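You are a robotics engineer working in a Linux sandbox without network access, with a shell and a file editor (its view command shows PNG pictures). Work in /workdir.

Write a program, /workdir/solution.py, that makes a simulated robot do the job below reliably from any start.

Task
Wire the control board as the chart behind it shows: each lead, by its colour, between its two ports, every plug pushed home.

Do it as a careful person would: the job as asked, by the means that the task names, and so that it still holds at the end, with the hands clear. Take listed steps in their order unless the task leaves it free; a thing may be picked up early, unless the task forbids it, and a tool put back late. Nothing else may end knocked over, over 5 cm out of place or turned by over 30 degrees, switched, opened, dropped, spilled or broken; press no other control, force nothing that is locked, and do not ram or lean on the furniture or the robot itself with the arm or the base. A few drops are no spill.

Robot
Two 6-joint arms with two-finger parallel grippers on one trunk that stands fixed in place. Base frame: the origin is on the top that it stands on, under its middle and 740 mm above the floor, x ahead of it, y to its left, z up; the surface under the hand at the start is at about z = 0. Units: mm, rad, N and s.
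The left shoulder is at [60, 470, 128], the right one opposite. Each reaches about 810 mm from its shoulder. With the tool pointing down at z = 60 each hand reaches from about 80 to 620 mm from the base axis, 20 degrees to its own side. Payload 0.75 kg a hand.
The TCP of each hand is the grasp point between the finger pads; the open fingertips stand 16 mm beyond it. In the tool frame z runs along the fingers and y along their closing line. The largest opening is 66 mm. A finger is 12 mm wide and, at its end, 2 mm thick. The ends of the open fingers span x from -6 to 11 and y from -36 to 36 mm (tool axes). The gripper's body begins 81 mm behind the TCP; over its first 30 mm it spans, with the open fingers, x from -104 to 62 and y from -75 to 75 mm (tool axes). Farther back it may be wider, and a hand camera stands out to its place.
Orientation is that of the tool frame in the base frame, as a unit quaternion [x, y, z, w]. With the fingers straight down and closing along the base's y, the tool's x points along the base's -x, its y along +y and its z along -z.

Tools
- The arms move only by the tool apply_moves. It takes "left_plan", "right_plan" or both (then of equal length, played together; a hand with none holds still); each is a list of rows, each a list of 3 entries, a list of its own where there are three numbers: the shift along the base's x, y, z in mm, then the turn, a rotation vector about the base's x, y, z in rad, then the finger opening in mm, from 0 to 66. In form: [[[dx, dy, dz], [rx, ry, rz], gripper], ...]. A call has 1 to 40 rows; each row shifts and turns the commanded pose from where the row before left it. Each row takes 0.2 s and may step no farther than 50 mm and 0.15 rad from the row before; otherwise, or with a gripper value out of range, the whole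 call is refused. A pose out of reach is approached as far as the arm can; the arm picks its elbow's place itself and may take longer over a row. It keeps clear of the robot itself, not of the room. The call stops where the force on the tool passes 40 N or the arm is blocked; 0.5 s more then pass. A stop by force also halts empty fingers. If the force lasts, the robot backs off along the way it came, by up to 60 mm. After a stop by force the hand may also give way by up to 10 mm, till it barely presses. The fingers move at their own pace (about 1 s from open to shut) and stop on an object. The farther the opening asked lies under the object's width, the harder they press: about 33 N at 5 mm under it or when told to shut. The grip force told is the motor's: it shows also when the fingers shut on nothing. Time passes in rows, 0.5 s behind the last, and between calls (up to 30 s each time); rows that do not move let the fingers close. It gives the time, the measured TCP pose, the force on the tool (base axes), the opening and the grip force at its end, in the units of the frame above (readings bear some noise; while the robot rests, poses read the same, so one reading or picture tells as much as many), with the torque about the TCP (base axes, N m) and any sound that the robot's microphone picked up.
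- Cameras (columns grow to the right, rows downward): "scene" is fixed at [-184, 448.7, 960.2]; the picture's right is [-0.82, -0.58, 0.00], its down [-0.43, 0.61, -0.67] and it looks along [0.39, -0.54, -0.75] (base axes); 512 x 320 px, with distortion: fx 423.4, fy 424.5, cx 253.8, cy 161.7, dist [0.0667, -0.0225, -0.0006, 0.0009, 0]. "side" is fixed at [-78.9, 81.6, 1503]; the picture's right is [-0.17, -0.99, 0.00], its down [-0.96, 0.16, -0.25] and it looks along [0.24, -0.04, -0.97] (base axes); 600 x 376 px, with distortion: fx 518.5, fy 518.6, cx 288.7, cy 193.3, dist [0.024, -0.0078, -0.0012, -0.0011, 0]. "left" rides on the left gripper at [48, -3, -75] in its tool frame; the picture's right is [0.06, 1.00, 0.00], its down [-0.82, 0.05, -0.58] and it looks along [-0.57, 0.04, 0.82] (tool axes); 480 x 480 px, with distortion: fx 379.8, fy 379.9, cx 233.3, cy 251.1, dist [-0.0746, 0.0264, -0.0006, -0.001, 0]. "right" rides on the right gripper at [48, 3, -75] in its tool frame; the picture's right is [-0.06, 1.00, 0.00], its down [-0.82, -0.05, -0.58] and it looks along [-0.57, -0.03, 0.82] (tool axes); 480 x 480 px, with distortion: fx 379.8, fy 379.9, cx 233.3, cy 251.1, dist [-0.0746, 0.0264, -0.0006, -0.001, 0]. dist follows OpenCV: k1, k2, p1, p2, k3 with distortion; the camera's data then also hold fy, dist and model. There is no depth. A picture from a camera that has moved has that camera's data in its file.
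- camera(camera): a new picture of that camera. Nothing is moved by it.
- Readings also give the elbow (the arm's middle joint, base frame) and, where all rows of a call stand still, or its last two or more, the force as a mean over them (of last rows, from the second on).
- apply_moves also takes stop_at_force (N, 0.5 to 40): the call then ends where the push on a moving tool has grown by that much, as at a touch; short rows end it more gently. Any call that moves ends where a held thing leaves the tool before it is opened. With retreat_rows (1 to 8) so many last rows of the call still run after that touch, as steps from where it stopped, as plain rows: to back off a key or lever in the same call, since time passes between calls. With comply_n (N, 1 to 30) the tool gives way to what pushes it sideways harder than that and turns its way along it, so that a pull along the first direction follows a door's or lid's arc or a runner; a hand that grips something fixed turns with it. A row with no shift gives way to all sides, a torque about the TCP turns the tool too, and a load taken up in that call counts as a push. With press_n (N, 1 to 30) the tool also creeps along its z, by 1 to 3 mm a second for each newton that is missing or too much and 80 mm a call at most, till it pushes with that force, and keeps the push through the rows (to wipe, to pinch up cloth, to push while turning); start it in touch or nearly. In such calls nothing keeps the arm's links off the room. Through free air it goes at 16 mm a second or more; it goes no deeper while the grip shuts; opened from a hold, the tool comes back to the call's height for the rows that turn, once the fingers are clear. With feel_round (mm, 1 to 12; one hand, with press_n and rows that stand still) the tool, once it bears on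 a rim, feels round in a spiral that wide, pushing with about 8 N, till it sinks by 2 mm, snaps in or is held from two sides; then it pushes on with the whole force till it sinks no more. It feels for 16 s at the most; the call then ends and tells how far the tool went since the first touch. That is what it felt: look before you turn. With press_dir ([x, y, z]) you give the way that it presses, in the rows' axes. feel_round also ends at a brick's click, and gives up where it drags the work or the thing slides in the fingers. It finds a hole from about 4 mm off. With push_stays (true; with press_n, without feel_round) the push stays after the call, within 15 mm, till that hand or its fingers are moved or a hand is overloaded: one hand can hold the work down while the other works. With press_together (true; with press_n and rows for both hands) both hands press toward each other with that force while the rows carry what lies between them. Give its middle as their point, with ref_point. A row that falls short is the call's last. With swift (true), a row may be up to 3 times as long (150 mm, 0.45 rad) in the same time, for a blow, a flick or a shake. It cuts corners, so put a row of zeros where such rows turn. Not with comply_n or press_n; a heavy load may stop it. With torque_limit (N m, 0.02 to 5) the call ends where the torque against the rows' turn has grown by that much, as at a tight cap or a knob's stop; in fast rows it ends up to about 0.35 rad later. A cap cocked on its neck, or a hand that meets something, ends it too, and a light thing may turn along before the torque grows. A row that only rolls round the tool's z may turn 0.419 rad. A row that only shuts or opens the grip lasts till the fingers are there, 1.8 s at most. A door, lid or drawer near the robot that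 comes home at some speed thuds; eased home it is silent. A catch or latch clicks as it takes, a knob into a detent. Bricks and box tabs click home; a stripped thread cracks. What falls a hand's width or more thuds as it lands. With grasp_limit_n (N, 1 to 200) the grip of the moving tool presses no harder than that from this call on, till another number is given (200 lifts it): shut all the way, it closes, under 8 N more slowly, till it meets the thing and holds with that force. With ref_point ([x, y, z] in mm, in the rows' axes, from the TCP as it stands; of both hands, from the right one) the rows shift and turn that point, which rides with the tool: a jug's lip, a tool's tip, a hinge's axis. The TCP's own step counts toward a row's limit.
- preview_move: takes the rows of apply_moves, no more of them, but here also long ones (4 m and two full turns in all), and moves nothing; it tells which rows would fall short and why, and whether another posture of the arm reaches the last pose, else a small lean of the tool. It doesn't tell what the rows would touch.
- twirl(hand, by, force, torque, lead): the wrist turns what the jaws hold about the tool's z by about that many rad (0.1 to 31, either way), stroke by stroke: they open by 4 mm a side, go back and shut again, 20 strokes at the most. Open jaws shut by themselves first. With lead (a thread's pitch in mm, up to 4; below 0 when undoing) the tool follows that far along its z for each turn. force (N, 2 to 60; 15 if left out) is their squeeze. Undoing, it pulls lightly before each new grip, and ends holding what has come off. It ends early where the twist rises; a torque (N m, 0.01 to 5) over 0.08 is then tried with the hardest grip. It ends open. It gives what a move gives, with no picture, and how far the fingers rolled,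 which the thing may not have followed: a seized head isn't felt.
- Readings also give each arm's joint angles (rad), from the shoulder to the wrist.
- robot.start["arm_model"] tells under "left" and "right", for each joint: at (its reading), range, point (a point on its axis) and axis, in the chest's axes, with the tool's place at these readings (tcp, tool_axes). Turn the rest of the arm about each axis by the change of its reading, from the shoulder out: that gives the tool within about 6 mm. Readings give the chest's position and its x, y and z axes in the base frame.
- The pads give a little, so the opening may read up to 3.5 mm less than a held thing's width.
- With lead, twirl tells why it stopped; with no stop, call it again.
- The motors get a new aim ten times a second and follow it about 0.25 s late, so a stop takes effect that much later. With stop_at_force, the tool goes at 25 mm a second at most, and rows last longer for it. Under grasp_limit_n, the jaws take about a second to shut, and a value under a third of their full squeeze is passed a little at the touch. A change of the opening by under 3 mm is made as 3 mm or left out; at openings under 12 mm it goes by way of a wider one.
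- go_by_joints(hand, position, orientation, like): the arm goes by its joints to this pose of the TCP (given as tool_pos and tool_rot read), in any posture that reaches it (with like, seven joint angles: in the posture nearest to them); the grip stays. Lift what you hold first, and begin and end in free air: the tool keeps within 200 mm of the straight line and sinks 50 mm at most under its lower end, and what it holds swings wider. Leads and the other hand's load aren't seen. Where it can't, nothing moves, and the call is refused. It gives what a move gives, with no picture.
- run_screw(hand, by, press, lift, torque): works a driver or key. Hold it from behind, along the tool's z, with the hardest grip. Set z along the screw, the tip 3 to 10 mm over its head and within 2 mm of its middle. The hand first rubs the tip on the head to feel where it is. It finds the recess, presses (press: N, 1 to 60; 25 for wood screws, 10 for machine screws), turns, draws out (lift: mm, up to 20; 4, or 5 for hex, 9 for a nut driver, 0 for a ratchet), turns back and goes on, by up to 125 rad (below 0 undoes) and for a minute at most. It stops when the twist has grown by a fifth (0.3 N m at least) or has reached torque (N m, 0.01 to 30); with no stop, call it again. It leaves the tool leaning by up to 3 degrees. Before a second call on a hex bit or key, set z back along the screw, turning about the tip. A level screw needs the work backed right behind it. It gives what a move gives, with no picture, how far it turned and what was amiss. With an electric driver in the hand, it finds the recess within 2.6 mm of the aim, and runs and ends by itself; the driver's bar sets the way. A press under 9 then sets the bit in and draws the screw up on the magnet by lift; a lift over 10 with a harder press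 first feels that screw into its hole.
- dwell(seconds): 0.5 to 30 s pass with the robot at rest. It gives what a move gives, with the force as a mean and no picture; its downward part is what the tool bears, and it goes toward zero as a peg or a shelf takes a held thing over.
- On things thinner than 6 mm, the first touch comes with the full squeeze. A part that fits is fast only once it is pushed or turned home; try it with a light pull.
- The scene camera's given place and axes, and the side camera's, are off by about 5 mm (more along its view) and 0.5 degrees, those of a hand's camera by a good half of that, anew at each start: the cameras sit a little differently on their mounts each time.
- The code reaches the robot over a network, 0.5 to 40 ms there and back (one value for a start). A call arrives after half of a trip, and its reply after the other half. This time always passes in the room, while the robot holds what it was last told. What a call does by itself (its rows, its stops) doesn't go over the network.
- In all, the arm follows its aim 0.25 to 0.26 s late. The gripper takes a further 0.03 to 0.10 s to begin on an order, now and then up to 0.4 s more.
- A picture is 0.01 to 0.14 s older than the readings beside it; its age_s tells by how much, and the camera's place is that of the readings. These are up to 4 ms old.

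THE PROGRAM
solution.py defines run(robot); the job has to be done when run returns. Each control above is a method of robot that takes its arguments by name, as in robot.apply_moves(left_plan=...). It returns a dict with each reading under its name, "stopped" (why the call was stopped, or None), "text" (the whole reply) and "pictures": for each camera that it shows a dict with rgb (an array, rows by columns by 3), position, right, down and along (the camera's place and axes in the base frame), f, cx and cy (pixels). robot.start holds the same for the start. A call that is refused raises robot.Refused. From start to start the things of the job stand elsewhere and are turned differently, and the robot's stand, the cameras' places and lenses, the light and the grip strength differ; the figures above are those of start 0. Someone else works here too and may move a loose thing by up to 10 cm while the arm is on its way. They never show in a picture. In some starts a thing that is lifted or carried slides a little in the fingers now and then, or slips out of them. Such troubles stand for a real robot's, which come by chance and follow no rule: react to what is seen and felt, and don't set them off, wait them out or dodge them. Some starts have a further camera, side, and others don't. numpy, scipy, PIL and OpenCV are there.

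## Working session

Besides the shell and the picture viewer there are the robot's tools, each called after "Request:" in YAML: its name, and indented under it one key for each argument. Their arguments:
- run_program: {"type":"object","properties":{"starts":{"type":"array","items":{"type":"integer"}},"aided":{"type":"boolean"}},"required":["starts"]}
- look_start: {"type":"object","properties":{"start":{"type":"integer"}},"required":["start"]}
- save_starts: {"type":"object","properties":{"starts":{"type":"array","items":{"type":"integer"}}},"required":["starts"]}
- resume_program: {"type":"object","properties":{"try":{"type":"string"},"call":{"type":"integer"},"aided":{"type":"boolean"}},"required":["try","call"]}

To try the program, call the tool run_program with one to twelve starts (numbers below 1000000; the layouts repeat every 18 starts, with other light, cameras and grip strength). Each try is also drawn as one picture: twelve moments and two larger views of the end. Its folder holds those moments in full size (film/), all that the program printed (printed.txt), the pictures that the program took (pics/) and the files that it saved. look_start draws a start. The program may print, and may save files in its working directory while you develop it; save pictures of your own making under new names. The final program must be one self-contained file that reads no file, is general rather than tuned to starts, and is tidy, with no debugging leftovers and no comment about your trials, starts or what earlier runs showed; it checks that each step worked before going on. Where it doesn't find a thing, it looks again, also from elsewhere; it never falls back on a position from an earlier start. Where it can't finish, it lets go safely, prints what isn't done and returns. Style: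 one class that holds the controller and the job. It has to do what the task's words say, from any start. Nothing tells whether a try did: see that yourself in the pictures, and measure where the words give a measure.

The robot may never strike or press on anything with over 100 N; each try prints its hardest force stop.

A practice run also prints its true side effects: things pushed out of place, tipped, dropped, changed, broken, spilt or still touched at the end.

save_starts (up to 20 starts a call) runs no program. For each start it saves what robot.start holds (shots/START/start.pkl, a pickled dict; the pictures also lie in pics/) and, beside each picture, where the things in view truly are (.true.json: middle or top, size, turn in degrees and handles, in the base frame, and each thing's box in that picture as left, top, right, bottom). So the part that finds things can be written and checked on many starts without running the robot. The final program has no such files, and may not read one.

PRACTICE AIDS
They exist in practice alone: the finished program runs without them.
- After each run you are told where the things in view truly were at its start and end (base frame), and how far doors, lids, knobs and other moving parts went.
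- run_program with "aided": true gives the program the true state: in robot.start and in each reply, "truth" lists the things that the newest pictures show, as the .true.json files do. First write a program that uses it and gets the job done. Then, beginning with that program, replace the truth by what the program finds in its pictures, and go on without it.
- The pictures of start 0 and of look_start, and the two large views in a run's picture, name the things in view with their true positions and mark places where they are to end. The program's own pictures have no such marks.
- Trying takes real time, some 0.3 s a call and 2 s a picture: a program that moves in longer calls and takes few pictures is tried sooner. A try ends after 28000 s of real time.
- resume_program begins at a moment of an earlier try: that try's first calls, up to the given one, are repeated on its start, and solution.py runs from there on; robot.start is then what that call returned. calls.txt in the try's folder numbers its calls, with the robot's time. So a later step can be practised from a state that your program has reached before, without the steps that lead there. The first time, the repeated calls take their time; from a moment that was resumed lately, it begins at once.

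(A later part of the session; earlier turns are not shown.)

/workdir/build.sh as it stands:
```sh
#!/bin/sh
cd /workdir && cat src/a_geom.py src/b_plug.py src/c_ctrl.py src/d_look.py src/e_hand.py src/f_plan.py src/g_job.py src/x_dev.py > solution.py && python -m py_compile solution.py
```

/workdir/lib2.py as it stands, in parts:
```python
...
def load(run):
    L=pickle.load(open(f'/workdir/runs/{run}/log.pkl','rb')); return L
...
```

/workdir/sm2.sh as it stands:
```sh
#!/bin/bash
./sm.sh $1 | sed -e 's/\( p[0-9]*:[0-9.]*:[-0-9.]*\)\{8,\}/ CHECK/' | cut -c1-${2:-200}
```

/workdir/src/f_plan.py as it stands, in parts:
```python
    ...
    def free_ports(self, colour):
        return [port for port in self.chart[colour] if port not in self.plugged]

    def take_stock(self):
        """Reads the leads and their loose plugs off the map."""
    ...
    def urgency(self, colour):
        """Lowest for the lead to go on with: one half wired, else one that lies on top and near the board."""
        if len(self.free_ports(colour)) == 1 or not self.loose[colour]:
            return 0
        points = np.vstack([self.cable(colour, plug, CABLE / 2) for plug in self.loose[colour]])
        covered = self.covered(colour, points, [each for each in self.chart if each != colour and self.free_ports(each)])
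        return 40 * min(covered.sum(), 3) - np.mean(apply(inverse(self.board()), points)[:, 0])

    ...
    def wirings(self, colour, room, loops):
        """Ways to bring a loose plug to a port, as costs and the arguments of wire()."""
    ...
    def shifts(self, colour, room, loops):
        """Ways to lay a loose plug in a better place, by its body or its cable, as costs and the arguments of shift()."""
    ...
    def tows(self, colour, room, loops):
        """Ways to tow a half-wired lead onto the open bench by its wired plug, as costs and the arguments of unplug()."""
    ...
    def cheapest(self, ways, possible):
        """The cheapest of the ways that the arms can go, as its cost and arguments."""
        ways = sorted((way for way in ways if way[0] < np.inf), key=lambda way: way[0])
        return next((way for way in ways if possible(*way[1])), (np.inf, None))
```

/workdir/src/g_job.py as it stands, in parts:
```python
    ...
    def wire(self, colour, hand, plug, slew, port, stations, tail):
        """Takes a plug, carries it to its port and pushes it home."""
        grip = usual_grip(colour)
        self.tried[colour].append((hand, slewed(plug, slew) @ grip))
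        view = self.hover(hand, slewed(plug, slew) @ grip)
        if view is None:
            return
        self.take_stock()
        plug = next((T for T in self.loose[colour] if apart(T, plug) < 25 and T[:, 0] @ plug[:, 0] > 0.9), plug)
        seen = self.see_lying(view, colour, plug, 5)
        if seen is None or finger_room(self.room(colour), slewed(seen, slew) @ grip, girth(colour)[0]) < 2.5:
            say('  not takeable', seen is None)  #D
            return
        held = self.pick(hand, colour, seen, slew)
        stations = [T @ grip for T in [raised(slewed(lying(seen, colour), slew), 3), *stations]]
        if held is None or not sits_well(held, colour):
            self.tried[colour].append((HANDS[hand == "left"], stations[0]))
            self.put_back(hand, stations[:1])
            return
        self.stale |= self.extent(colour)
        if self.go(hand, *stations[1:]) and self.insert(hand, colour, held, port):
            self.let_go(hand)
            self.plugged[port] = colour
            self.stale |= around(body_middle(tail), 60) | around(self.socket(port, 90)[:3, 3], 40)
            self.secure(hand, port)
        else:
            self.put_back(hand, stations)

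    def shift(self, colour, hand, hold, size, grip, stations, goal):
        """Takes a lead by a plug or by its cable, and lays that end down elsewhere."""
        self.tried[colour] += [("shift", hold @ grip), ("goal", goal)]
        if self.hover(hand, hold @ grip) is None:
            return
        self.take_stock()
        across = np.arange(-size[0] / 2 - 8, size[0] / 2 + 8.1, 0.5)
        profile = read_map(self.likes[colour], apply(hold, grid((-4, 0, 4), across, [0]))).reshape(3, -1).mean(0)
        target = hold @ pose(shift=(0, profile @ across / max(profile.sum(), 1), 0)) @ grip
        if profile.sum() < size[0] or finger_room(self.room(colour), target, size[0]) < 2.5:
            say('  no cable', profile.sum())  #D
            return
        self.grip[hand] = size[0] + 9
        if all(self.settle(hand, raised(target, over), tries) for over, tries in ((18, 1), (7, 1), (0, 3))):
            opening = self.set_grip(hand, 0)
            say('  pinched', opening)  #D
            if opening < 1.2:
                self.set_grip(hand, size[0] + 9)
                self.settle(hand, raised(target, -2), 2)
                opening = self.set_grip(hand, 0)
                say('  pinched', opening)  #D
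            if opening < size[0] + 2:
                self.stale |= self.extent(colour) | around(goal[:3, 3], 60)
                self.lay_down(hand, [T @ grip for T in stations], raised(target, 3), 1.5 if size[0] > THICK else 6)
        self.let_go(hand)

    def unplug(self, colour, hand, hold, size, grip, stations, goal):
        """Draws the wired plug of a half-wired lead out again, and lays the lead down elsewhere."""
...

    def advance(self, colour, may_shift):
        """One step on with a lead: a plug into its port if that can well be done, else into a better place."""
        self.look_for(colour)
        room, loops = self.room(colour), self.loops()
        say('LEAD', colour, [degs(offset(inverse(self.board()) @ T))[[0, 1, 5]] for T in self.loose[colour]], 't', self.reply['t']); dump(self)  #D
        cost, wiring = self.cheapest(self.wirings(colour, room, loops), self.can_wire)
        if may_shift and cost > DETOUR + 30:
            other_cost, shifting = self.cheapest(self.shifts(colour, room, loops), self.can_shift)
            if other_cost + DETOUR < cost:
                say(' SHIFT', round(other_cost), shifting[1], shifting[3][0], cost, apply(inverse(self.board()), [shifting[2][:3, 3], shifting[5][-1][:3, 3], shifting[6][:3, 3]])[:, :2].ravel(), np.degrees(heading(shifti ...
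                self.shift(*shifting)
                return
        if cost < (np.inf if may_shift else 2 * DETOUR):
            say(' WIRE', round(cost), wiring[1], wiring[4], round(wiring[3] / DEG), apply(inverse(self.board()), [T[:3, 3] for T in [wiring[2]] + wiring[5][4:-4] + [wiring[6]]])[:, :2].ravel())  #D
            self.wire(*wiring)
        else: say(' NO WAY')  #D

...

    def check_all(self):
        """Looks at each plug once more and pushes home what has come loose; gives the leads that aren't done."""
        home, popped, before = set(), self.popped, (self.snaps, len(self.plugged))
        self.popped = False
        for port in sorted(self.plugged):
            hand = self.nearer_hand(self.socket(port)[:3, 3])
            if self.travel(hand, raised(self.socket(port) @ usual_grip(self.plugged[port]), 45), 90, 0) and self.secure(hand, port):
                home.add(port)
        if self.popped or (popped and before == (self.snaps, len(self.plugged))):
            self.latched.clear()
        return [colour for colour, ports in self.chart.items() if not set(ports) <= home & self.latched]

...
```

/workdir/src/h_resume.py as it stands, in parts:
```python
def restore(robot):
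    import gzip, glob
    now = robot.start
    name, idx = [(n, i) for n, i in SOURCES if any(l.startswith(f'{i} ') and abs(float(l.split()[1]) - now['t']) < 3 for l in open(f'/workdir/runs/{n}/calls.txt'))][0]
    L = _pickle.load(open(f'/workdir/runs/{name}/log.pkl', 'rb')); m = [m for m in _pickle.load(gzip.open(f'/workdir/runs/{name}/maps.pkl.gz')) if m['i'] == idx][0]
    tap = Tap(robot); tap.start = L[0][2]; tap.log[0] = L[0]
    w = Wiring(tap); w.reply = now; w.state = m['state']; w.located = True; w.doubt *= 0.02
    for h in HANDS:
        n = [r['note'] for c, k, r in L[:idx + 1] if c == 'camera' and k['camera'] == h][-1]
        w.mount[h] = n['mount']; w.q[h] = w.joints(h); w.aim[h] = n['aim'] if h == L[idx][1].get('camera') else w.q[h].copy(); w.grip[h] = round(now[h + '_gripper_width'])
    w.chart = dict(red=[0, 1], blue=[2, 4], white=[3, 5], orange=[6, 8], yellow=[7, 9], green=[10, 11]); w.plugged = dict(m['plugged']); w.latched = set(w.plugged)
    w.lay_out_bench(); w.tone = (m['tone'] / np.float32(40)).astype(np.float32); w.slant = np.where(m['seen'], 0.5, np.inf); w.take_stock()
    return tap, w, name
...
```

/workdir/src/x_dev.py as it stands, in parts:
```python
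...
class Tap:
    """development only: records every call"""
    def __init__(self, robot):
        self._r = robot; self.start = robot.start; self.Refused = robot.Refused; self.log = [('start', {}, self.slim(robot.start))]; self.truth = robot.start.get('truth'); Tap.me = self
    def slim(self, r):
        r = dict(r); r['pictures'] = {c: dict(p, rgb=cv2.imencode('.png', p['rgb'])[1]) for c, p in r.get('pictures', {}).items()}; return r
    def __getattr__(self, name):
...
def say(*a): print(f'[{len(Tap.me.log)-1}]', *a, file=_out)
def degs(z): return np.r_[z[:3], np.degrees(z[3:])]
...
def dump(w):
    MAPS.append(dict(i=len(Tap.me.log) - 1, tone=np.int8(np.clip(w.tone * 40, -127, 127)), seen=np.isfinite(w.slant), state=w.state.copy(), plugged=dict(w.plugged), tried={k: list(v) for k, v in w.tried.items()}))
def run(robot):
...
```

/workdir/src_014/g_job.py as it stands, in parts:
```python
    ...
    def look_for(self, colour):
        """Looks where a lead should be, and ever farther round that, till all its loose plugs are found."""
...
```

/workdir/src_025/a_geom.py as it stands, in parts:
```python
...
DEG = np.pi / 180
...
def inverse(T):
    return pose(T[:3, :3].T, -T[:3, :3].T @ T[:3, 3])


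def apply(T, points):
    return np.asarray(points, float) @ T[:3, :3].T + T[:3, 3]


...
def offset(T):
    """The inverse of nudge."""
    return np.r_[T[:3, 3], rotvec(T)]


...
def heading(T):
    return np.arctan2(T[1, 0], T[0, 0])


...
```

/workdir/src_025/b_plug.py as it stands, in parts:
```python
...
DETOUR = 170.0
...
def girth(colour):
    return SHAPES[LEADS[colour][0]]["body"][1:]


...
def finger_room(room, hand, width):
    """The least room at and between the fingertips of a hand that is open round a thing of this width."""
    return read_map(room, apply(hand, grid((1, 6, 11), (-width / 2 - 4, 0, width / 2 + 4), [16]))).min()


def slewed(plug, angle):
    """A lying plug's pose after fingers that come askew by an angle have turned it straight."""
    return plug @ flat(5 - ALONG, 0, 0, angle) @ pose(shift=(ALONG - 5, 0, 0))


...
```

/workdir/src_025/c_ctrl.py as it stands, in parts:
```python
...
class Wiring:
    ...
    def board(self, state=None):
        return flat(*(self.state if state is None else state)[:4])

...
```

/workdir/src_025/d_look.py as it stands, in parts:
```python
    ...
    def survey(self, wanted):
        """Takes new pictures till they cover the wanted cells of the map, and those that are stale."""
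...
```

```bash
cd /workdir && cat sm.sh lib2.py t_plan2.py t_roll.py
```

```text
#!/bin/bash
# summary of a try's log: one line per step
python3 - "$@" <<'P'
import sys,re
line=''
for l in open(f'runs/{sys.argv[1]}/out.txt'):
    l=re.sub(r'\s+',' ',l.replace('array(','')).strip(); m=re.match(r'\[(\d+)\] (.*)',l)
    if not m: print(l[:150]); continue
    i,t=m.groups()
    t=re.sub(r'-?\d+\.\d*',lambda x:str(round(float(x.group()))) if t.startswith(('LEAD','WIRE','SHIFT')) else x.group(),t)
    if t.startswith('LEAD'): print(line); line=f'[{i}] '+re.sub(r'[\[\],)]','',t[5:]).replace('  ',' '); n=0
    elif t.startswith(('WIRE','SHIFT')): line+=' | '+t.split('[')[0].strip()
    elif t.startswith('marks'): line+=' P'
    elif t.startswith('plugged'): a=t.replace('[ ','[').split(); line+=f' p{a[1]}:{a[2]}:{a[3][1:]}'
    elif t.startswith(('gripped','pinched')): line+=' g'+t.split()[1]
    elif t.startswith(('tipped','REFUSED','not ','no cable','no route','NO WAY','blocked','END','CRASH','!!','*')): line+=' S' if t=='!! heard: snap' else ' <'+t[:60]+'>'
print(line)
P
import pickle,cv2,numpy as np,sys
from lib import tile,zoom
np.set_printoptions(suppress=True,linewidth=220,precision=2)
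G={'say':lambda *a:None,'note':lambda **k:None,'dump':lambda w:None}
exec(''.join(open('/workdir/src/'+f).read() for f in ('a_geom.py','b_plug.py','c_ctrl.py','d_look.py','e_hand.py','f_plan.py','g_job.py')),G); globals().update(G)
def find_wood(rgb):
    """The logarithm of the bench's colour in a picture."""
    colours = np.log(rgb[::4, ::4].reshape(-1, 3) + 4.0)
    red, blue = colours[:, 0] - colours[:, 1], colours[:, 2] - colours[:, 1]
    wooden = (np.abs(red - 0.22) < 0.2) & (np.abs(blue + 0.46) < 0.22) & (colours[:, 1] > 4.0)
    return np.median(colours[wooden], 0) if wooden.sum() > 100 else np.log(WOOD)


def degs(z): return np.r_[z[:3], np.degrees(z[3:])]
def load(run):
    L=pickle.load(open(f'/workdir/runs/{run}/log.pkl','rb')); return L
def dec(p): return dict(p,rgb=cv2.imdecode(p['rgb'],1))
def viewat(L,i):
    name,kw,r=L[i]; h=kw['camera']; v=dec(r['pictures'][h]); v['hand']=h
    j=i
    while h+'_gripper_width' not in L[j][2]: j-=1
    v['rd']=L[j][2]; v['opening']=v['rd'][h+'_gripper_width']; v['truth']=r.get('truth')
    g=cv2.GaussianBlur(v['rgb'].astype(np.float32),(0,0),.7); v['root']=np.sqrt(g); v['log']=np.log(g+12); v['tone']=(np.log(g+4)-find_wood(v['rgb'])).astype(np.float32)
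    return v
def mount0(st,h): return inverse(pose(Rotation.from_quat(st[h+'_tool_rot']).as_matrix(),st[h+'_tool_pos']))@camera_pose(st['pictures'][h])
def overlay(v,T,col,s=4,found=None,half=90):
    o=outline(v,T,LEADS[col][0],2.0); c=np.clip(o[:,3:5].mean(0).astype(int),half,480-half); x0,y0=c-half
    im=zoom(v['rgb'],s,(x0,y0,x0+2*half,y0+2*half))
    for p in o[:,3:5]: cv2.circle(im,tuple(np.int32((p-[x0,y0]+.5)*s)),1,(0,255,255),-1)
    if found is not None:
        for p in found[:,3:5]: cv2.circle(im,tuple(np.int32((p-[x0,y0]+.5)*s)),2,(255,0,255),1)
    return im
def mapimg(m,x0=-340,x1=60,y0=-470,y1=430):
    B=flat(*m['state'][:4]); xs=np.arange(x1,x0,-1.); ys=np.arange(y1,y0,-1.)
    P=apply(B,np.stack([*np.meshgrid(xs,ys,indexing='ij'),np.zeros((len(xs),len(ys)))],-1))
    px=np.stack([P[...,1]-MAP_Y[0],P[...,0]-MAP_X[0]],-1)
    im=np.clip(np.exp(m['tone'].astype(np.float32))*np.array(WOOD),0,255); im[~np.isfinite(m['slant'])]=0
    return sample(im,px).astype(np.uint8)
def noted(L,i):
    v=viewat(L,i); n=L[i][2].get('note',{}); v.update(n); v['free']=free_of_fingers(v,n['mount'],v['opening']); return v
def show(run,idx,out='v/a.png',cols=4,s=2,half=110,rois=True):
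    L=load(run); ims=[]
    for i in idx:
        v=noted(L,i)
        if 'plug' in v and rois: im=overlay(v,v['plug'],v['col'],s,find_outline(v,v['plug'],v['col'],2),half)
        else: im=cv2.resize(v['rgb'],(2*half*s,)*2,interpolation=cv2.INTER_AREA)
        cv2.putText(im,f"{i} {v.get('stage','')}",(3,14),0,.5,(255,255,0)); ims.append(im)
    tile(ims,cols,out)
import gzip
def maps(run):
    M=pickle.load(gzip.open(f'/workdir/runs/{run}/maps.pkl.gz'))
    for m in M: m['tone']=m['tone'].astype(np.float32)/40; m['slant']=np.where(m['seen'],.5,np.inf)
    return M
def showmaps(run,idx,out='v/a.png',cols=2,s=1.0,**kw):
    M=maps(run); ims=[]
    for m in M:
        if idx is None or m['i'] in idx:
            im=mapimg(m,**kw); im=cv2.resize(im,None,fx=s,fy=s,interpolation=cv2.INTER_AREA); cv2.putText(im,f"{run} {m['i']}",(3,14),0,.5,(255,255,0)); ims.append(im)
    if out: tile(ims,cols,out)
    return ims
def wiring_at(run,i):
    st=load(run)[0][2]; st=dict(st,pictures={c:dec(p) for c,p in st['pictures'].items()})
    class R: start=st
    w=Wiring(R); m=[m for m in maps(run) if m['i']==i][0]
    w.state=m['state']; w.located=True; w.lay_out_bench(); w.tone=m['tone']; w.slant=m['slant']; w.plugged=dict(m['plugged']); w.tried=m.get('tried',w.tried)
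    w.chart={"red": (0, 1), "blue": (2, 4), "white": (3, 5), "orange": (6, 8), "yellow": (7, 9), "green": (10, 11)}; w.take_stock(); return w
def ov(run,idx,s=2,half=100,plain=False):
    L=load(run); ims=[]
    for i in idx:
        while L[i][0]!='camera': i-=1
        v=noted(L,i)
        if 'plug' in v and not plain: im=overlay(v,v['plug'],v['col'],s,find_outline(v,v['plug'],v['col'],2),half)
        else: im=cv2.resize(v['rgb'],(2*half*s,)*2,interpolation=cv2.INTER_AREA)
        cv2.putText(im,f"{run[4:]} {i} {v.get('stage','')}",(3,14),0,.5,(255,255,0)); ims.append(im)
    return ims
from t_plan import *
def px(w,p):
    b=apply(inverse(w.board()),np.asarray(p)); return (int(430-b[1]),int(60-b[0]))
def arrow(w,im,T,c,th=1): cv2.arrowedLine(im,px(w,apply(T,(-BODY,0,0))),px(w,T[:3,3]),c,th,tipLength=.3)
def draw(w,im,col):
    room=w.room(col); loops=w.loops(); t=time.time()
    for T in w.loose[col]:
        arrow(w,im,T,(0,0,0))
    cost,a=w.cheapest(w.wirings(col,room,loops),w.can_wire)
    if cost>DETOUR+30:
        c2,b=w.cheapest(w.shifts(col,room,loops),w.can_shift)
        if c2+DETOUR<cost:
            _,hand,hold,size,g,st,goal=b
            cv2.polylines(im,[np.int32([px(w,T[:3,3]) for T in st])],False,(255,0,0),2); arrow(w,im,goal,(255,0,0),2)
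            return f'{col}:SHIFT {hand[0]} {size[0]} c{c2:.0f}/{cost:.0f} {time.time()-t:.1f}s'
    if a:
        _,hand,plug,slew,port,st,tail=a
        cv2.polylines(im,[np.int32([px(w,T[:3,3]) for T in st])],False,(255,0,255) if hand=='left' else (0,255,255),1); arrow(w,im,tail,(255,255,255))
        return f'{col}:{hand[0]}{port} c{cost:.0f} s{slew/DEG:.0f}'
    return f'{col}:NOWAY({len(w.loose[col])})'
if __name__=='__main__':
    ims=[]
    for a in sys.argv[1:]:
        if ':' in a:
            run,i=a.split(':'); w=wiring_at(run,int(i)); m=dict(state=w.state,tone=w.tone,slant=w.slant)
            col=[l.split()[2] for l in open(f'runs/{run}/out.txt') if l.startswith(f'[{i}] LEAD')]; order=col
        else:
            f,w,m=make(int(a)); w.tone=m['tone'].astype(np.float32); w.slant=m['slant'].astype(float); w.take_stock()
            order=sorted(w.chart,key=w.urgency); print(a,[(c,round(w.urgency(c)),len(w.loose[c])) for c in order])
        im=mapimg(m).copy(); t=time.time()
        print('  ',a,[draw(w,im,c) for c in order],round(time.time()-t,1)); cv2.putText(im,a,(5,20),0,.6,(255,255,255),2); ims.append(im if len(sys.argv)<8 else cv2.resize(im,None,fx=.6,fy=.6,interpolation=cv2.INTER_AREA))
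    tile(ims,2 if len(ims)<7 else 3,'v/a.png')
from lib2 import *
def roll_scores(view,colour,plug):
    w,h=girth(colour); out=[]
    for roll in np.arange(-90,90,15)*DEG:
        z=(abs(np.sin(roll))*(w-3.7)+abs(np.cos(roll))*(h-3.7))/2+1.85
        T=inverse(view['eye'])@flat(*plug[:2,3],z,heading(plug))@pose((roll,0,0))
        level=inverse(view['eye'])@flat(*plug[:2,3],z,heading(plug))
        best=(-1,None)
        for yaw in (-4,0,4):
          for dx,dy in grid((-2,0,2),(-2,0,2)):
            g,s=search_plug(view,level@pose(shift=(dx,dy,0))@pose(shift=MIDDLE)@flat(0,0,0,yaw*DEG)@pose(shift=-MIDDLE)@pose((roll,0,0)),colour,np.zeros((1,3)),np.zeros((1,3)))
            if s>best[0]: best=(s,g)
        T,share=fit_plug(view,best[1],colour,spread(3,3,3,1,6,4),best[1])
        rows=find_outline(view,T,colour,2); res=np.sum((project(view,apply(T,rows[:,:3]))-rows[:,3:5])*rows[:,5:7],1)
        out.append((roll/DEG,share,np.mean(np.minimum(res**2,2))**.5,np.sum(np.abs(res)<.6),T))
    return out
if __name__=='__main__':
    ims=[]
    for a in sys.argv[1:]:
        run,lo,hi=a.split(':'); L=load(run)
        for i in range(int(lo),int(hi)):
            if L[i][2].get('note',{}).get('stage')=='lying':
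                v=noted(L,i); plug=v['eye']@v['plug']; o=roll_scores(v,v['col'],plug); b=max(o,key=lambda x:x[3])
                t=[x['foot_top_z'] for x in v['truth'] or [] if x['name']==v['col']+' plug' and np.hypot(*(np.array(x['centre'][:2])-plug[:2,3]))<40]
                print(i,round(v['eye'][2,3]),t,round(b[0]),[x[3] for x in o].__repr__().replace('np.int64','').replace('(','').replace(')',''))
                im=overlay(v,b[4],v['col'],2,None,66); cv2.putText(im,f'{i} {b[0]:.0f}',(3,14),0,.5,(255,255,0)); ims.append(im)
    tile(ims,6,'v/a.png')
```

```bash
cd /workdir && for d in runs/025_start*; do n=$(basename $d); echo "== $n"; ./sm2.sh $n 400 | grep -E 'SHIFT|<not|NO WAY|END|g1[0-9]\.[0-9] *$' | sed -E 's/ p[0-9]+:[0-9.]+:[-0-9.]+//g' | cut -c1-130; done | head -120
```

```text
== 025_start41
[167] white -105 226 73 t 271 | SHIFT 68 right 5 inf g3.0
[391] green -138 -58 73 -198 -340 -107 t 586 | SHIFT 79 right 16 420 g14.9
[502] blue -200 262 67 -301 -17 -113 t 752 | SHIFT 27 left 16 inf g14.9
[558] blue -254 55 -143 t 866 | SHIFT 63 left 5 inf g2.4
[579] blue -122 3 -71 t 913 | WIRE 50 right 4 0 g14.9 P S CHECK <END t 1000.9 snaps 12 [0, 1, 2, 3, 4, 5, 6, 7, 8, 9, 10, 11]>
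== 025_start43
[207] white -130 225 84 t 335 | SHIFT 57 left 5 inf g1.8
[516] blue -226 20 -132 t 764 | WIRE 71 left 4 0 g14.8 P S CHECK <END t 848.6 snaps 12 [0, 1, 2, 3, 4, 5, 6, 7, 8, 9, 10, 11]>
== 025_start44
[117] white -56 37 -11 t 196 | SHIFT 78 left 5 inf g2.5
[205] orange -79 38 55 t 332 | SHIFT 64 right 5 inf g2.9 <blocked [0.5 0.9 5.9] [1.2, -2.6, 17.6]>
[334] green -122 -57 103 t 504 | SHIFT 81 right 5 518 g2.9
[352] green -92 -76 67 t 535 | SHIFT 70 right 5 inf g2.5
[520] yellow -249 -191 -143 t 770 | SHIFT 48 right 16 inf g14.8
[606] blue -250 50 -143 t 890 | WIRE 75 left 4 0 g14.8 P S CHECK <END t 976.8 snaps 12 [0, 1, 2, 3, 4, 5, 6, 7, 8, 9, 10, 11]>
== 025_start45
[68] white -33 24 -90 -35 322 90 t 154 | SHIFT 51 left 5 inf g2.9
[178] green -16 -363 -71 -123 -93 103 t 329 | WIRE 110 right 10 0 g15.0
[198] green -17 -362 -71 -126 -90 109 t 362 | WIRE 145 right 11 12 g15.0
[250] green -8 -389 -30 t 443 | SHIFT 214 right 5 inf g2.9
[270] green -193 -333 -102 t 483 | SHIFT 163 right 5 inf
[273] green -199 -336 -108 t 496 | SHIFT 205 right 5 inf g2.2
[294] green -201 -275 -108 t 549 <NO WAY>
[627] green -206 -138 -168 t 978 | SHIFT 342 right 5 inf <no cable 8.421516>
[631] green -207 -138 -168 t 991 | SHIFT 413 right 5 inf g2.9
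[651] green -106 -43 84 t 1032 | SHIFT 226 right 5 inf <no cable 0.4125023>
[657] green -110 -40 90 t 1054 <NO WAY>
[659] green -107 -43 84 t 1058 | SHIFT 449 right 5 inf <no cable 0.0>
[663] green -109 -39 90 t 1071 | SHIFT 668 right 16 inf g15.0
[679] green -231 -136 156 t 1101 | SHIFT 454 right 5 inf g2.2
[695] green -229 -130 138 t 1142 <NO WAY> CHECK
[734] green -233 -127 138 t 1194 | SHIFT 460 right 5 inf g2.2
[750] green -222 -101 126 t 1227 | SHIFT 462 right 5 inf g2.2
[766] green -211 -84 120 t 1262 | SHIFT 468 right 5 inf g2.2
[782] green -183 -58 108 t 1296 <NO WAY>
[784] green -186 -55 108 t 1300 | SHIFT 474 right 5 inf g1.6
[802] green -153 -46 96 t 1333 | SHIFT 404 right 5 inf g2.2 <!! row 7 (right hand): FORCE at 40 N ;>
[820] green -105 -101 108 t 1372 | SHIFT 208 right 5 inf <no cable 0.0>
[824] green -106 -101 108 t 1384 <NO WAY>
[826] green -104 -100 108 t 1387 | SHIFT 240 right 5 inf <no cable 0.0>
[830] green -107 -99 108 t 1401 | SHIFT 247 right 5 inf <no cable 0.0>
[834] green -107 -98 108 t 1414 | SHIFT 278 right 5 inf <no cable 0.0>
[838] green -107 -99 108 t 1427 <NO WAY> CHECK
[909] green -109 -97 114 t 1511 | SHIFT 287 right 5 inf g0.3 g0.0
[928] green -101 -95 102 t 1545 | SHIFT 839 right 16 inf <no cable 13.00072>
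[932] green -100 -90 90 t 1558 | SHIFT 914 right 16 inf <no cable 23.579702>
[936] green -101 -91 96 t 1571 <NO WAY>
[938] green -101 -91 96 t 1574 | SHIFT 208 right 5 inf g0.0 g0.0 <!! heard: pop, thud> CHECK <blocked [-0.7 1.9 8.4] [-3.0, 1.6, 1
[1037] green -245 -214 150 t 1703 | SHIFT 194 right 5 inf g0.3 <!! row 1 (right hand): FORCE at 40 N ;> g6.1
[1057] green -212 -122 108 t 1741 | SHIFT 215 right 5 inf g1.0 g1.0
[1077] green -135 -57 72 t 1776 <NO WAY>
[1079] orange -10 -116 -6 t 1780 | SHIFT 141 left 5 495 g0.0 <blocked [ 0.4 -0.9 4. ] [-4.0, 5.8, 11.4]> g0.0
[1102] orange -12 -111 -6 t 1826 | SHIFT 162 left 5 495 <!! row 1 (left hand): the held thing left the tool;> g0.0 g2.9
[1126] orange -56 -97 -30 t 1874 | SHIFT 105 right 5 inf g2.6
[1154] orange -98 -168 -78 t 1934 <NO WAY>
[1156] orange -94 -178 -72 t 1938 | SHIFT 149 right 5 inf g1.6
[1172] orange -156 -167 -108 t 1972 | SHIFT 201 right 5 inf <blocked [1.6 3.2 5.9] [0.1, -0.2, 12.0]>
== 025_start46
[143] white -41 -30 -90 -56 263 90 t 252 | SHIFT 38 right 16 209 g14.9
[221] white -80 236 60 t 394 | SHIFT 60 left 5 inf g2.0
[440] yellow -230 -30 120 t 709 | SHIFT 68 right 5 inf g2.2
[531] blue -270 158 144 t 852 | SHIFT 86 left 5 inf g2.6
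[556] blue -188 242 102 t 907 | WIRE 57 left 2 0 g14.8 P S CHECK <END t 987.7 snaps 12 [0, 1, 2, 3, 4, 5, 6, 7, 8, 9, 10, 11]>
== 025_start47
[108] white -87 224 61 t 207 | SHIFT 68 left 5 inf g3.1
[581] blue -219 19 -125 t 816 | WIRE 68 left 4 0 g15.1 P S CHECK S <END t 919.0 snaps 12 [0, 1, 2, 3, 4, 5, 6, 7, 8, 9, 10, 11]>
== 025_start48
[158] white -26 46 -78 -88 344 102 t 251 | SHIFT 29 left 16 301 g14.8
[176] white -81 313 102 -22 19 -78 t 302 | SHIFT 28 left 16 274 g14.8
[192] white -78 288 102 -15 -4 -78 t 352 | SHIFT 28 left 16 301 g14.8
[247] white -9 -45 -24 t 462 | SHIFT 91 left 5 inf g2.8
[354] red -105 55 -84 t 624 | SHIFT 65 left 5 635 g2.3
[536] yellow -223 -28 120 t 864 | WIRE 97 right 7 0 <not takeable False>
[540] yellow -224 -28 120 t 878 | WIRE 207 right 7 0 <not takeable False>
[544] yellow -222 -28 120 t 895 | SHIFT 42 right 16 311 g14.8
[597] blue -239 -62 -78 -296 225 96 t 975 | SHIFT 29 right 16 inf g14.8
[651] blue -264 165 144 t 1078 | SHIFT 80 left 5 inf g2.6
[670] blue -174 237 96 t 1114 | WIRE 55 left 2 0 g14.8 P S CHECK <END t 1194.6 snaps 12 [0, 1, 2, 3, 4, 5, 6, 7, 8, 9, 10, 11]>
== 025_start49
[68] orange -32 9 90 -26 -284 -90 t 138 | SHIFT 56 right 13 inf g11.2
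[116] orange -82 -231 -72 t 219 | SHIFT 70 right 5 inf g2.2
[224] green -126 -58 108 t 396 | SHIFT 74 right 5 inf g2.6
[309] white -114 229 72 t 528 | SHIFT 73 left 5 inf g2.6
[542] blue -247 44 -138 t 850 | WIRE 74 left 4 0 g14.8 P S CHECK <END t 938.0 snaps 12 [0, 1, 2, 3, 4, 5, 6, 7, 8, 9, 10, 11]>
== 025_start50
[104] orange -48 45 35 t 189 | WIRE 150 right 6 0 <not takeable False>
[111] orange -51 43 35 t 209 | SHIFT 62 right 5 inf g2.4
[200] white -108 223 71 t 353 <NO WAY>
[205] white -109 221 71 t 366 <NO WAY>
[210] white -108 224 71 t 379 <NO WAY>
[212] white -108 222 71 t 384 <NO WAY>
[315] red -107 63 -84 t 525 <NO WAY>
[317] red -108 63 -84 t 528 <NO WAY>
[319] red -108 62 -84 t 531 <NO WAY>
[321] red -108 63 -84 t 534 <NO WAY>
[357] yellow -230 -215 -132 t 588 | SHIFT 46 right 16 inf g14.9
[482] red -106 66 -84 t 771 <NO WAY>
[494] red -110 66 -90 t 795 <NO WAY>
[496] red -108 62 -84 t 799 <NO WAY>
[530] red -109 60 -84 t 881 <NO WAY>
[533] white -95 220 66 t 890 <NO WAY>
[535] white -96 220 66 t 892 <NO WAY>
[537] white -96 220 66 t 895 <NO WAY>
[539] white -97 220 66 t 898 <NO WAY>
[541] red -107 62 -84 t 901 <NO WAY>
[543] red -108 67 -84 t 904 <NO WAY>
[555] red -110 61 -90 t 927 <NO WAY>
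[567] red -111 61 -90 t 952 <NO WAY>
[569] white -95 221 66 t 956 <NO WAY>
[571] white -97 220 66 t 958 <NO WAY>
[573] white -97 220 66 t 961 <NO WAY>
[575] white -95 222 66 t 964 <NO WAY> CHECK
[609] red -106 63 -84 t 1011 <NO WAY>
[611] red -107 62 -84 t 1014 <NO WAY>
[623] red -106 64 -84 t 1038 <NO WAY>
[625] red -106 63 -84 t 1041 <NO WAY>
[627] white -96 221 66 t 1044 <NO WAY>
[629] white -97 220 66 t 1047 <NO WAY>
[631] white -96 220 66 t 1050 <NO WAY>
```

```bash
cd /workdir && for s in 57 60 63; do n=026_start$s; echo "== $n"; ./sm2.sh $n 400 | sed -E 's/ p[0-9]+:[0-9.]+:[-0-9.]+//g' | cut -c1-125 | awk 'NR>=8' | grep -vE 'WIRE [0-9]+ (left|right) [0-9]+ -?[0-9]+ g1[145]\.[0-9] P S *$' | head -28; done
```

```text
== 026_start57
[234] red -33 296 67 -145 22 -113 t 438 | WIRE 63 left 0 0 g11.4 P P S
[358] orange -95 12 49 t 618 | SHIFT 82 right UNPLUG g11.4 <!! heard: pop>
[380] yellow -107 -244 -83 -101 43 73 t 659 | WIRE 125 right 9 0 g15.0 P P S
[500] blue -254 182 139 t 822 | SHIFT 38 right UNPLUG g15.0 <!! heard: pop>
[574] green -18 -194 -23 t 966 | SHIFT 91 right 5 inf g0.3 g0.3
[592] green -223 -162 121 t 1000 | SHIFT 59 right 5 inf g1.5
[609] green -175 -123 97 t 1028 | WIRE 48 right 10 0 g12.0 <tipped stretch -30 True [ 1. -1.6 -0.2] [6.9, 1.6, -0.5]>
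[626] green -180 -116 91 t 1058 | WIRE 168 right 10 0 <not takeable True>
[630] green -181 -114 91 t 1070 | WIRE 168 right 10 0 <not takeable True>
[634] green -181 -114 91 t 1083 | SHIFT 38 right UNPLUG g15.0 <!! heard: pop>
[758] blue -282 141 157 t 1288 | SHIFT 49 right 16 inf g15.0
[778] blue -167 240 97 t 1344 | WIRE 61 left 2 0 g15.0 P P S
[827] green -227 120 -95 -143 383 79 t 1420 | SHIFT 29 left 16 inf g15.0
[887] green -172 -106 109 t 1544 | WIRE 52 right 10 0 <not takeable True>
[892] green -173 -104 109 t 1561 | WIRE 172 right 10 0 g12.0 <tipped stretch -30 True [ 0.1 -0.5 -0.5] [6.0, 2.9, -1.5]>
[910] green -168 -111 103 t 1596 | SHIFT 45 right 16 290 g12.0
[926] green -205 -144 115 t 1630 | WIRE 52 right 10 0 <not takeable True>
[930] green -209 -141 121 t 1646 | WIRE 174 right 10 0 g12.0 <tipped stretch -30 True [ 1. -0. 0.3] [5.2, 2.9, -1.4]>
[948] green -207 -144 121 t 1681 | SHIFT 51 right UNPLUG g15.0 <!! heard: pop> <!! heard: pop> <blocked [-1.2 3.2 3.5] [-5.0,
[1234] white -8 160 31 t 2103 | SHIFT 165 right 5 inf g2.1
[1252] white -99 206 73 t 2148 | SHIFT 220 right 5 inf g1.8
[1301] green -205 200 91 -376 4 -161 t 2246 | WIRE 141 right 10 0 g18.9 <tipped 55 0.0 0.0>
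[1322] green -221 206 97 -377 -1 -149 t 2294 | WIRE 141 right 10 0 g18.6
[1344] green -215 210 91 -374 0 -149 t 2342 | SHIFT 19 left 16 261 g15.0
[1365] green -141 136 43 -385 -2 -149 t 2413 | WIRE 247 right 11 0 g18.6 <tipped 55 80.0 30.0>
[1424] green -242 140 91 t 2578 | SHIFT 26 right 16 298 g19.2 <CRASH TimeoutError('too long') run:1990 run:1938 wire_all:19>
== 026_start60
[234] green -147 -104 84 t 389 | SHIFT 100 right 5 inf g2.4
[250] green -162 -126 78 t 419 | SHIFT 93 right 5 inf g2.0
[266] green -179 -102 102 t 449 | SHIFT 141 right 5 inf g2.4
[354] yellow -194 -244 -120 t 566 | SHIFT 58 right UNPLUG g15.0 <!! heard: pop>
[418] blue -211 5 -126 t 677 | SHIFT 72 left 5 inf g3.1
[475] red -124 291 78 -149 2 -90 t 780 | WIRE 94 left 0 0 g11.2 P P S
[522] red -164 69 -102 t 843 | SHIFT 171 left UNPLUG g11.6 <!! heard: pop>
[544] red -130 366 84 -157 73 -96 t 888 | WIRE 86 left 0 0 g11.6 P P S
[591] red -158 72 -96 t 949 | SHIFT 81 left 5 inf g2.7
[644] white -133 158 66 -228 -118 -102 t 1032 | WIRE 88 right 3 0 g15.0 P P P S
[773] yellow -92 -66 -180 t 1222 <NO WAY>
[775] yellow -95 -65 174 t 1227 <NO WAY>
[777] yellow -95 -69 -180 t 1230 <NO WAY>
[779] yellow -94 -66 174 t 1234 <NO WAY>
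[781] yellow -95 -66 174 t 1237 <NO WAY>
[783] yellow -95 -66 174 t 1240 | SHIFT 105 right UNPLUG g15.0 <!! heard: pop>
[805] yellow -198 206 84 -61 -8 -48 t 1291 | SHIFT 93 left 16 604 g11.9
[823] yellow -156 236 78 -72 -6 -66 t 1338 | SHIFT 92 right 16 606 g11.9
[843] yellow -172 236 90 -75 -8 -72 t 1397 | WIRE 172 right 9 0 <not takeable False>
[848] yellow -77 -4 -72 -175 239 90 t 1416 <NO WAY> CHECK
[882] yellow -80 -6 -72 -178 236 90 t 1480 | SHIFT 107 right 16 605 g11.9
[902] yellow -216 199 108 -76 -4 -72 t 1542 | SHIFT 113 right 16 311 g11.9
[922] yellow -239 178 120 -75 -5 -72 t 1602 | WIRE 247 right 9 0 <not takeable False>
[929] yellow -239 177 120 -74 -6 -72 t 1642 <NO WAY>
[932] yellow -238 180 120 -74 -6 -72 t 1652 | SHIFT 113 right 16 409 <no cable 14.458696>
[939] yellow -239 178 120 -75 -5 -72 t 1691 | SHIFT 122 right 5 409 g2.0
[960] yellow -177 221 96 -81 -8 -84 t 1751 | WIRE 298 right 9 0 <not takeable False>
[965] yellow -86 -10 -84 -182 222 96 t 1786 <NO WAY>
== 026_start63
[221] green -261 -264 -150 t 454 | SHIFT 160 right 5 inf g1.4
[241] green -256 -287 -144 t 496 | SHIFT 137 right 5 inf g2.0
[259] green -246 -298 -132 t 534 <NO WAY>
[261] green -249 -295 -138 t 538 | SHIFT 117 right UNPLUG g15.0 <!! heard: pop>
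[324] orange -143 -223 -96 t 642 | WIRE 54 right 8 0 g11.6 P P S
[405] red -166 69 -114 t 749 | SHIFT 194 left UNPLUG g11.6 <!! heard: pop>
[459] yellow -200 -6 126 t 837 | SHIFT 84 right UNPLUG g15.0 <!! heard: pop>
[555] white -130 365 102 -88 75 -90 t 980 | SHIFT 87 left 16 365 g15.0
[573] white -87 347 84 -84 45 -90 t 1022 | SHIFT 86 left 16 542 g15.0
[624] white -152 207 84 t 1106 | WIRE 121 left 3 0 g15.0 P P S
[707] yellow -200 -18 114 t 1228 | WIRE 139 right 7 0 <not takeable False>
[711] yellow -198 -20 114 t 1243 | WIRE 185 right 7 0 <not takeable False>
[715] yellow -198 -21 114 t 1259 | SHIFT 52 right 16 305 g15.0
[731] yellow -134 15 96 t 1297 | SHIFT 195 right 5 460 g2.4
[747] yellow -202 -50 120 t 1338 <NO WAY>
[749] yellow -201 -51 120 t 1342 | SHIFT 189 right UNPLUG g15.0 <!! heard: pop>
[770] red -170 71 -96 -170 362 90 t 1389 | SHIFT 25 left 13 282 g11.6
[858] green -199 -131 -78 -111 112 48 t 1546 | SHIFT 65 right 5 inf g2.6
[914] green -61 -338 -24 t 1662 | WIRE 30 right 11 0 g19.0 <tipped stretch 70 True [1.4 0.3 0.9] [5.3, 5.2, -1.3]>
[937] green -75 -389 -48 t 1705 | WIRE 36 right 11 0 g19.2 <tipped stretch 70 True [1.5 1.7 1.4] [5.3, 4.6, -1.2]>
[960] green -75 -392 -48 t 1747 | WIRE 156 right 11 0 <not takeable True>
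[964] green -75 -394 -48 t 1758 | WIRE 277 right 11 0 g19.4 <tipped stretch 70 True [0.8 0.2 0.7] [5.1, 4.1, -1.0]>
[985] green -75 -393 -48 t 1802 <NO WAY>
[987] green -76 -393 -48 t 1806 | SHIFT 38 right UNPLUG g15.0 <!! heard: pop>
[1043] green -145 -96 78 t 1915 | SHIFT 65 right 5 inf g2.4
[1128] yellow -146 -8 96 t 2058 | WIRE 60 right 7 0 g12.1 <tipped stretch -40 True [1.3 0.4 1.6] [-0.8, -7.5, -0.5]>
[1148] yellow -151 -5 96 t 2096 | WIRE 180 right 7 0 <not takeable True>
[1152] yellow -149 -4 90 t 2109 | SHIFT 42 left 16 299 g11.9
```

```bash
cd /workdir && ls runs/025_start41 && ls runs/025_start41/pics | wc -l && ls runs/025_start41/pics | head -12 && du -sh runs/025_start41/* && df -h /workdir | tail -1 && head -20 runs/025_start41/calls.txt | cut -c1-100; free -m
```

```text
calls.txt
film
film.png
log.pkl
maps.pkl.gz
out.txt
pics
printed.txt
solution.py
358
000_left.json
000_left.png
000_right.json
000_right.png
000_scene.json
000_scene.png
000_side.json
000_side.png
005_right.json
005_right.png
007_right.json
007_right.png
16K	runs/025_start41/calls.txt
3.1M	runs/025_start41/film
1.4M	runs/025_start41/film.png
47M	runs/025_start41/log.pkl
9.3M	runs/025_start41/maps.pkl.gz
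16K	runs/025_start41/out.txt
45M	runs/025_start41/pics
4.0K	runs/025_start41/printed.txt
104K	runs/025_start41/solution.py
/dev/vda        252G   12G   70G  15% /
1 1.8 s apply_moves
2 3.9 s apply_moves
3 6.9 s apply_moves
4 6.9 s camera
5 9.3 s apply_moves
6 9.3 s camera
7 11.3 s apply_moves
8 11.3 s camera
9 14.0 s apply_moves
10 14.0 s camera
11 16.6 s apply_moves
12 16.7 s camera
13 19.9 s apply_moves
14 19.9 s camera
15 23.3 s apply_moves
16 23.3 s camera
17 27.1 s apply_moves
18 27.1 s camera
19 29.9 s apply_moves
20 29.9 s camera
               total        used        free      shared  buff/cache   available
Mem:            3984         372        3450          13         406        3611
Swap:              0           0           0
```

```bash
cd /workdir && cp -r src src_026 && python - <<'E'
import re
def sub(f,a,b,n=1):
    s=open(f).read(); assert s.count(a)>=1,(f,a); open(f,'w').write(s.replace(a,b) if n==0 else s.replace(a,b,n))
g='src/g_job.py'
sub(g,'slewed(seen, slew) @ grip, girth(colour)[0]) < 2.5','slewed(seen, slew) @ grip, girth(colour)[0]) < 1.5')
sub(g,'finger_room(self.room(colour), target, size[0]) < 2.5','finger_room(self.room(colour), target, size[0]) < 1.5')
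s=open(g).read()
a=s.index('    def advance('); b=s.index('    def check_all(')
s=s[:a]+'''    def advance(self, colour, may_shift, limit):
        """One step on with a lead: a plug into its port if that can well be done, else into a better place.

        The limit is what a shift may cost; wiring may cost a detour more.
        """
        self.look_for(colour)
        room, loops = self.room(colour), self.loops()
        say('LEAD', colour, [degs(offset(inverse(self.board()) @ T))[[0, 1, 5]] for T in self.loose[colour]], 't', self.reply['t']); dump(self)  #D
        cost, wiring = self.cheapest(self.wirings(colour, room, loops), self.can_wire)
        if may_shift and cost > DETOUR + 30:
            other_cost, shifting = self.cheapest(self.shifts(colour, room, loops), self.can_shift)
            if other_cost < min(cost - DETOUR, limit):
                say(' SHIFT', round(other_cost), shifting[1], shifting[3][0], cost, apply(inverse(self.board()), [shifting[2][:3, 3], shifting[5][-1][:3, 3], shifting[6][:3, 3]])[:, :2].ravel(), np.degrees(heading(shifting[6])))  #D
                self.shift(*shifting)
                return
        if cost < limit + DETOUR:
            say(' WIRE', round(cost), wiring[1], wiring[4], round(wiring[3] / DEG), apply(inverse(self.board()), [T[:3, 3] for T in [wiring[2]] + wiring[5][4:-4] + [wiring[6]]])[:, :2].ravel())  #D
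            self.wire(*wiring)
        else: say(' NO WAY', cost, locals().get('other_cost'))  #D

    def work_on(self, colour, limit):
        """Wires one lead. If it gets stuck halfway, it is taken out again, lest other leads be wired across it."""
        for free, steps in ((2, 4), (1, 5)):
            for step in range(1, steps + 1):
                if len(self.free_ports(colour)) == free:
                    self.advance(colour, step < steps, limit)
                if self.popped:
                    self.check_all()
        if len(self.free_ports(colour)) == 1:
            self.look_for(colour)
            _, towing = self.cheapest(self.tows(colour, self.room(colour), self.loops()), self.can_shift)
            say('LEAD', colour, [degs(offset(inverse(self.board()) @ T))[[0, 1, 5]] for T in self.loose[colour]], 't', self.reply['t']); dump(self)  #D
            say(' SHIFT', round(min(_, 9999)), towing and towing[1], 'UNPLUG', towing and apply(inverse(self.board()), towing[6][:3, 3])[:2])  #D
            if towing is not None:
                self.unplug(*towing)

    def wire_all(self):
        """Works on each open lead in turn, twice over if need be; one that makes no headway waits for the others."""
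        turns = dict.fromkeys(self.chart, 0)
        while waiting := [colour for colour in self.chart if self.free_ports(colour) and turns[colour] < 2]:
            self.survey(self.stale)
            self.take_stock()
            for colour in waiting:
                if not self.loose[colour]:
                    self.look_for(colour)
            say('ORDER', {c: round(self.urgency(c)) for c in waiting})  #D
            colour = min(waiting, key=lambda each: (turns[each], self.urgency(each)))
            for limit in (DETOUR * (1 + 2 * turns[colour]), DETOUR * (1.5 + 3 * turns[colour])):
                self.work_on(colour, limit)
            turns[colour] += 1

'''+s[b:]
open(g,'w').write(s)
x='src/x_dev.py'
sub(x,"self.log = [('start', {}, self.slim(robot.start))]","self.log = [('start', {}, self.slim(robot.start, True))]")
sub(x,"""    def slim(self, r):
        r = dict(r); r['pictures'] = {c: dict(p, rgb=cv2.imencode('.png', p['rgb'])[1]) for c, p in r.get('pictures', {}).items()}; return r""",
"""    def slim(self, r, keep=False):
        r = dict(r); r['pictures'] = {c: dict(p, rgb=cv2.imencode('.png', p['rgb'])[1] if keep else None) for c, p in r.get('pictures', {}).items()}; return r""")
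sub(x,"tone=np.int8(np.clip(w.tone * 40, -127, 127)), seen=np.isfinite(w.slant)","tone=cv2.imencode('.png', np.uint8(np.int8(np.clip(w.tone * 40, -127, 127)).astype(int) + 128))[1], seen=cv2.imencode('.png', np.uint8(np.isfinite(w.slant)))[1]")
l='lib2.py'
sub(l,"""    L=pickle.load(open(f'/workdir/runs/{run}/log.pkl','rb')); return L
def dec(p): return dict(p,rgb=cv2.imdecode(p['rgb'],1))""","""    L=pickle.load(open(f'/workdir/runs/{run}/log.pkl','rb'))
    for i,(n,k,r) in enumerate(L):
        for c,p in r.get('pictures',{}).items():
            if p['rgb'] is None: p['rgb']=f'/workdir/runs/{run}/pics/{i:03d}_{c}.png'
    return L
def dec(p): return dict(p,rgb=cv2.imread(p['rgb'])[...,::-1].copy() if isinstance(p['rgb'],str) else cv2.imdecode(p['rgb'],1))""")
sub(l,"    for m in M: m['tone']=m['tone'].astype","    for m in M:\n        if m['tone'].ndim<3: m['tone']=cv2.imdecode(m['tone'],1).astype(int)-128; m['seen']=cv2.imdecode(m['seen'],0)>0\n        m['tone']=m['tone'].astype")
sub('src/h_resume.py',"    tap = Tap(robot); tap.start = L[0][2]","    if m['tone'].ndim < 3: m['tone'] = cv2.imdecode(m['tone'], 1).astype(int) - 128; m['seen'] = cv2.imdecode(m['seen'], 0) > 0\n    tap = Tap(robot); tap.start = L[0][2]")
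E
./build.sh; python -c "
import lib2,cv2,numpy as np
L=lib2.load('025_start41'); a=lib2.dec(L[6][2]['pictures']['right'])['rgb']; print(L[6][0],L[5][0]); 
import os; print(sorted(os.listdir('runs/025_start41/pics'))[8:14]); b=cv2.imread('runs/025_start41/pics/007_right.png')[...,::-1]; print(np.abs(a.astype(int)-b).max())"
```

```text
camera apply_moves
['005_right.json', '005_right.png', '007_right.json', '007_right.png', '009_right.json', '009_right.png']
0
```

```bash
cd /workdir && sed -i 's|pics/{i:03d}_{c}|pics/{i+1:03d}_{c}|' lib2.py && python -c "import ast;ast.parse(open('solution.py').read())"
```

```text
(no output)
```

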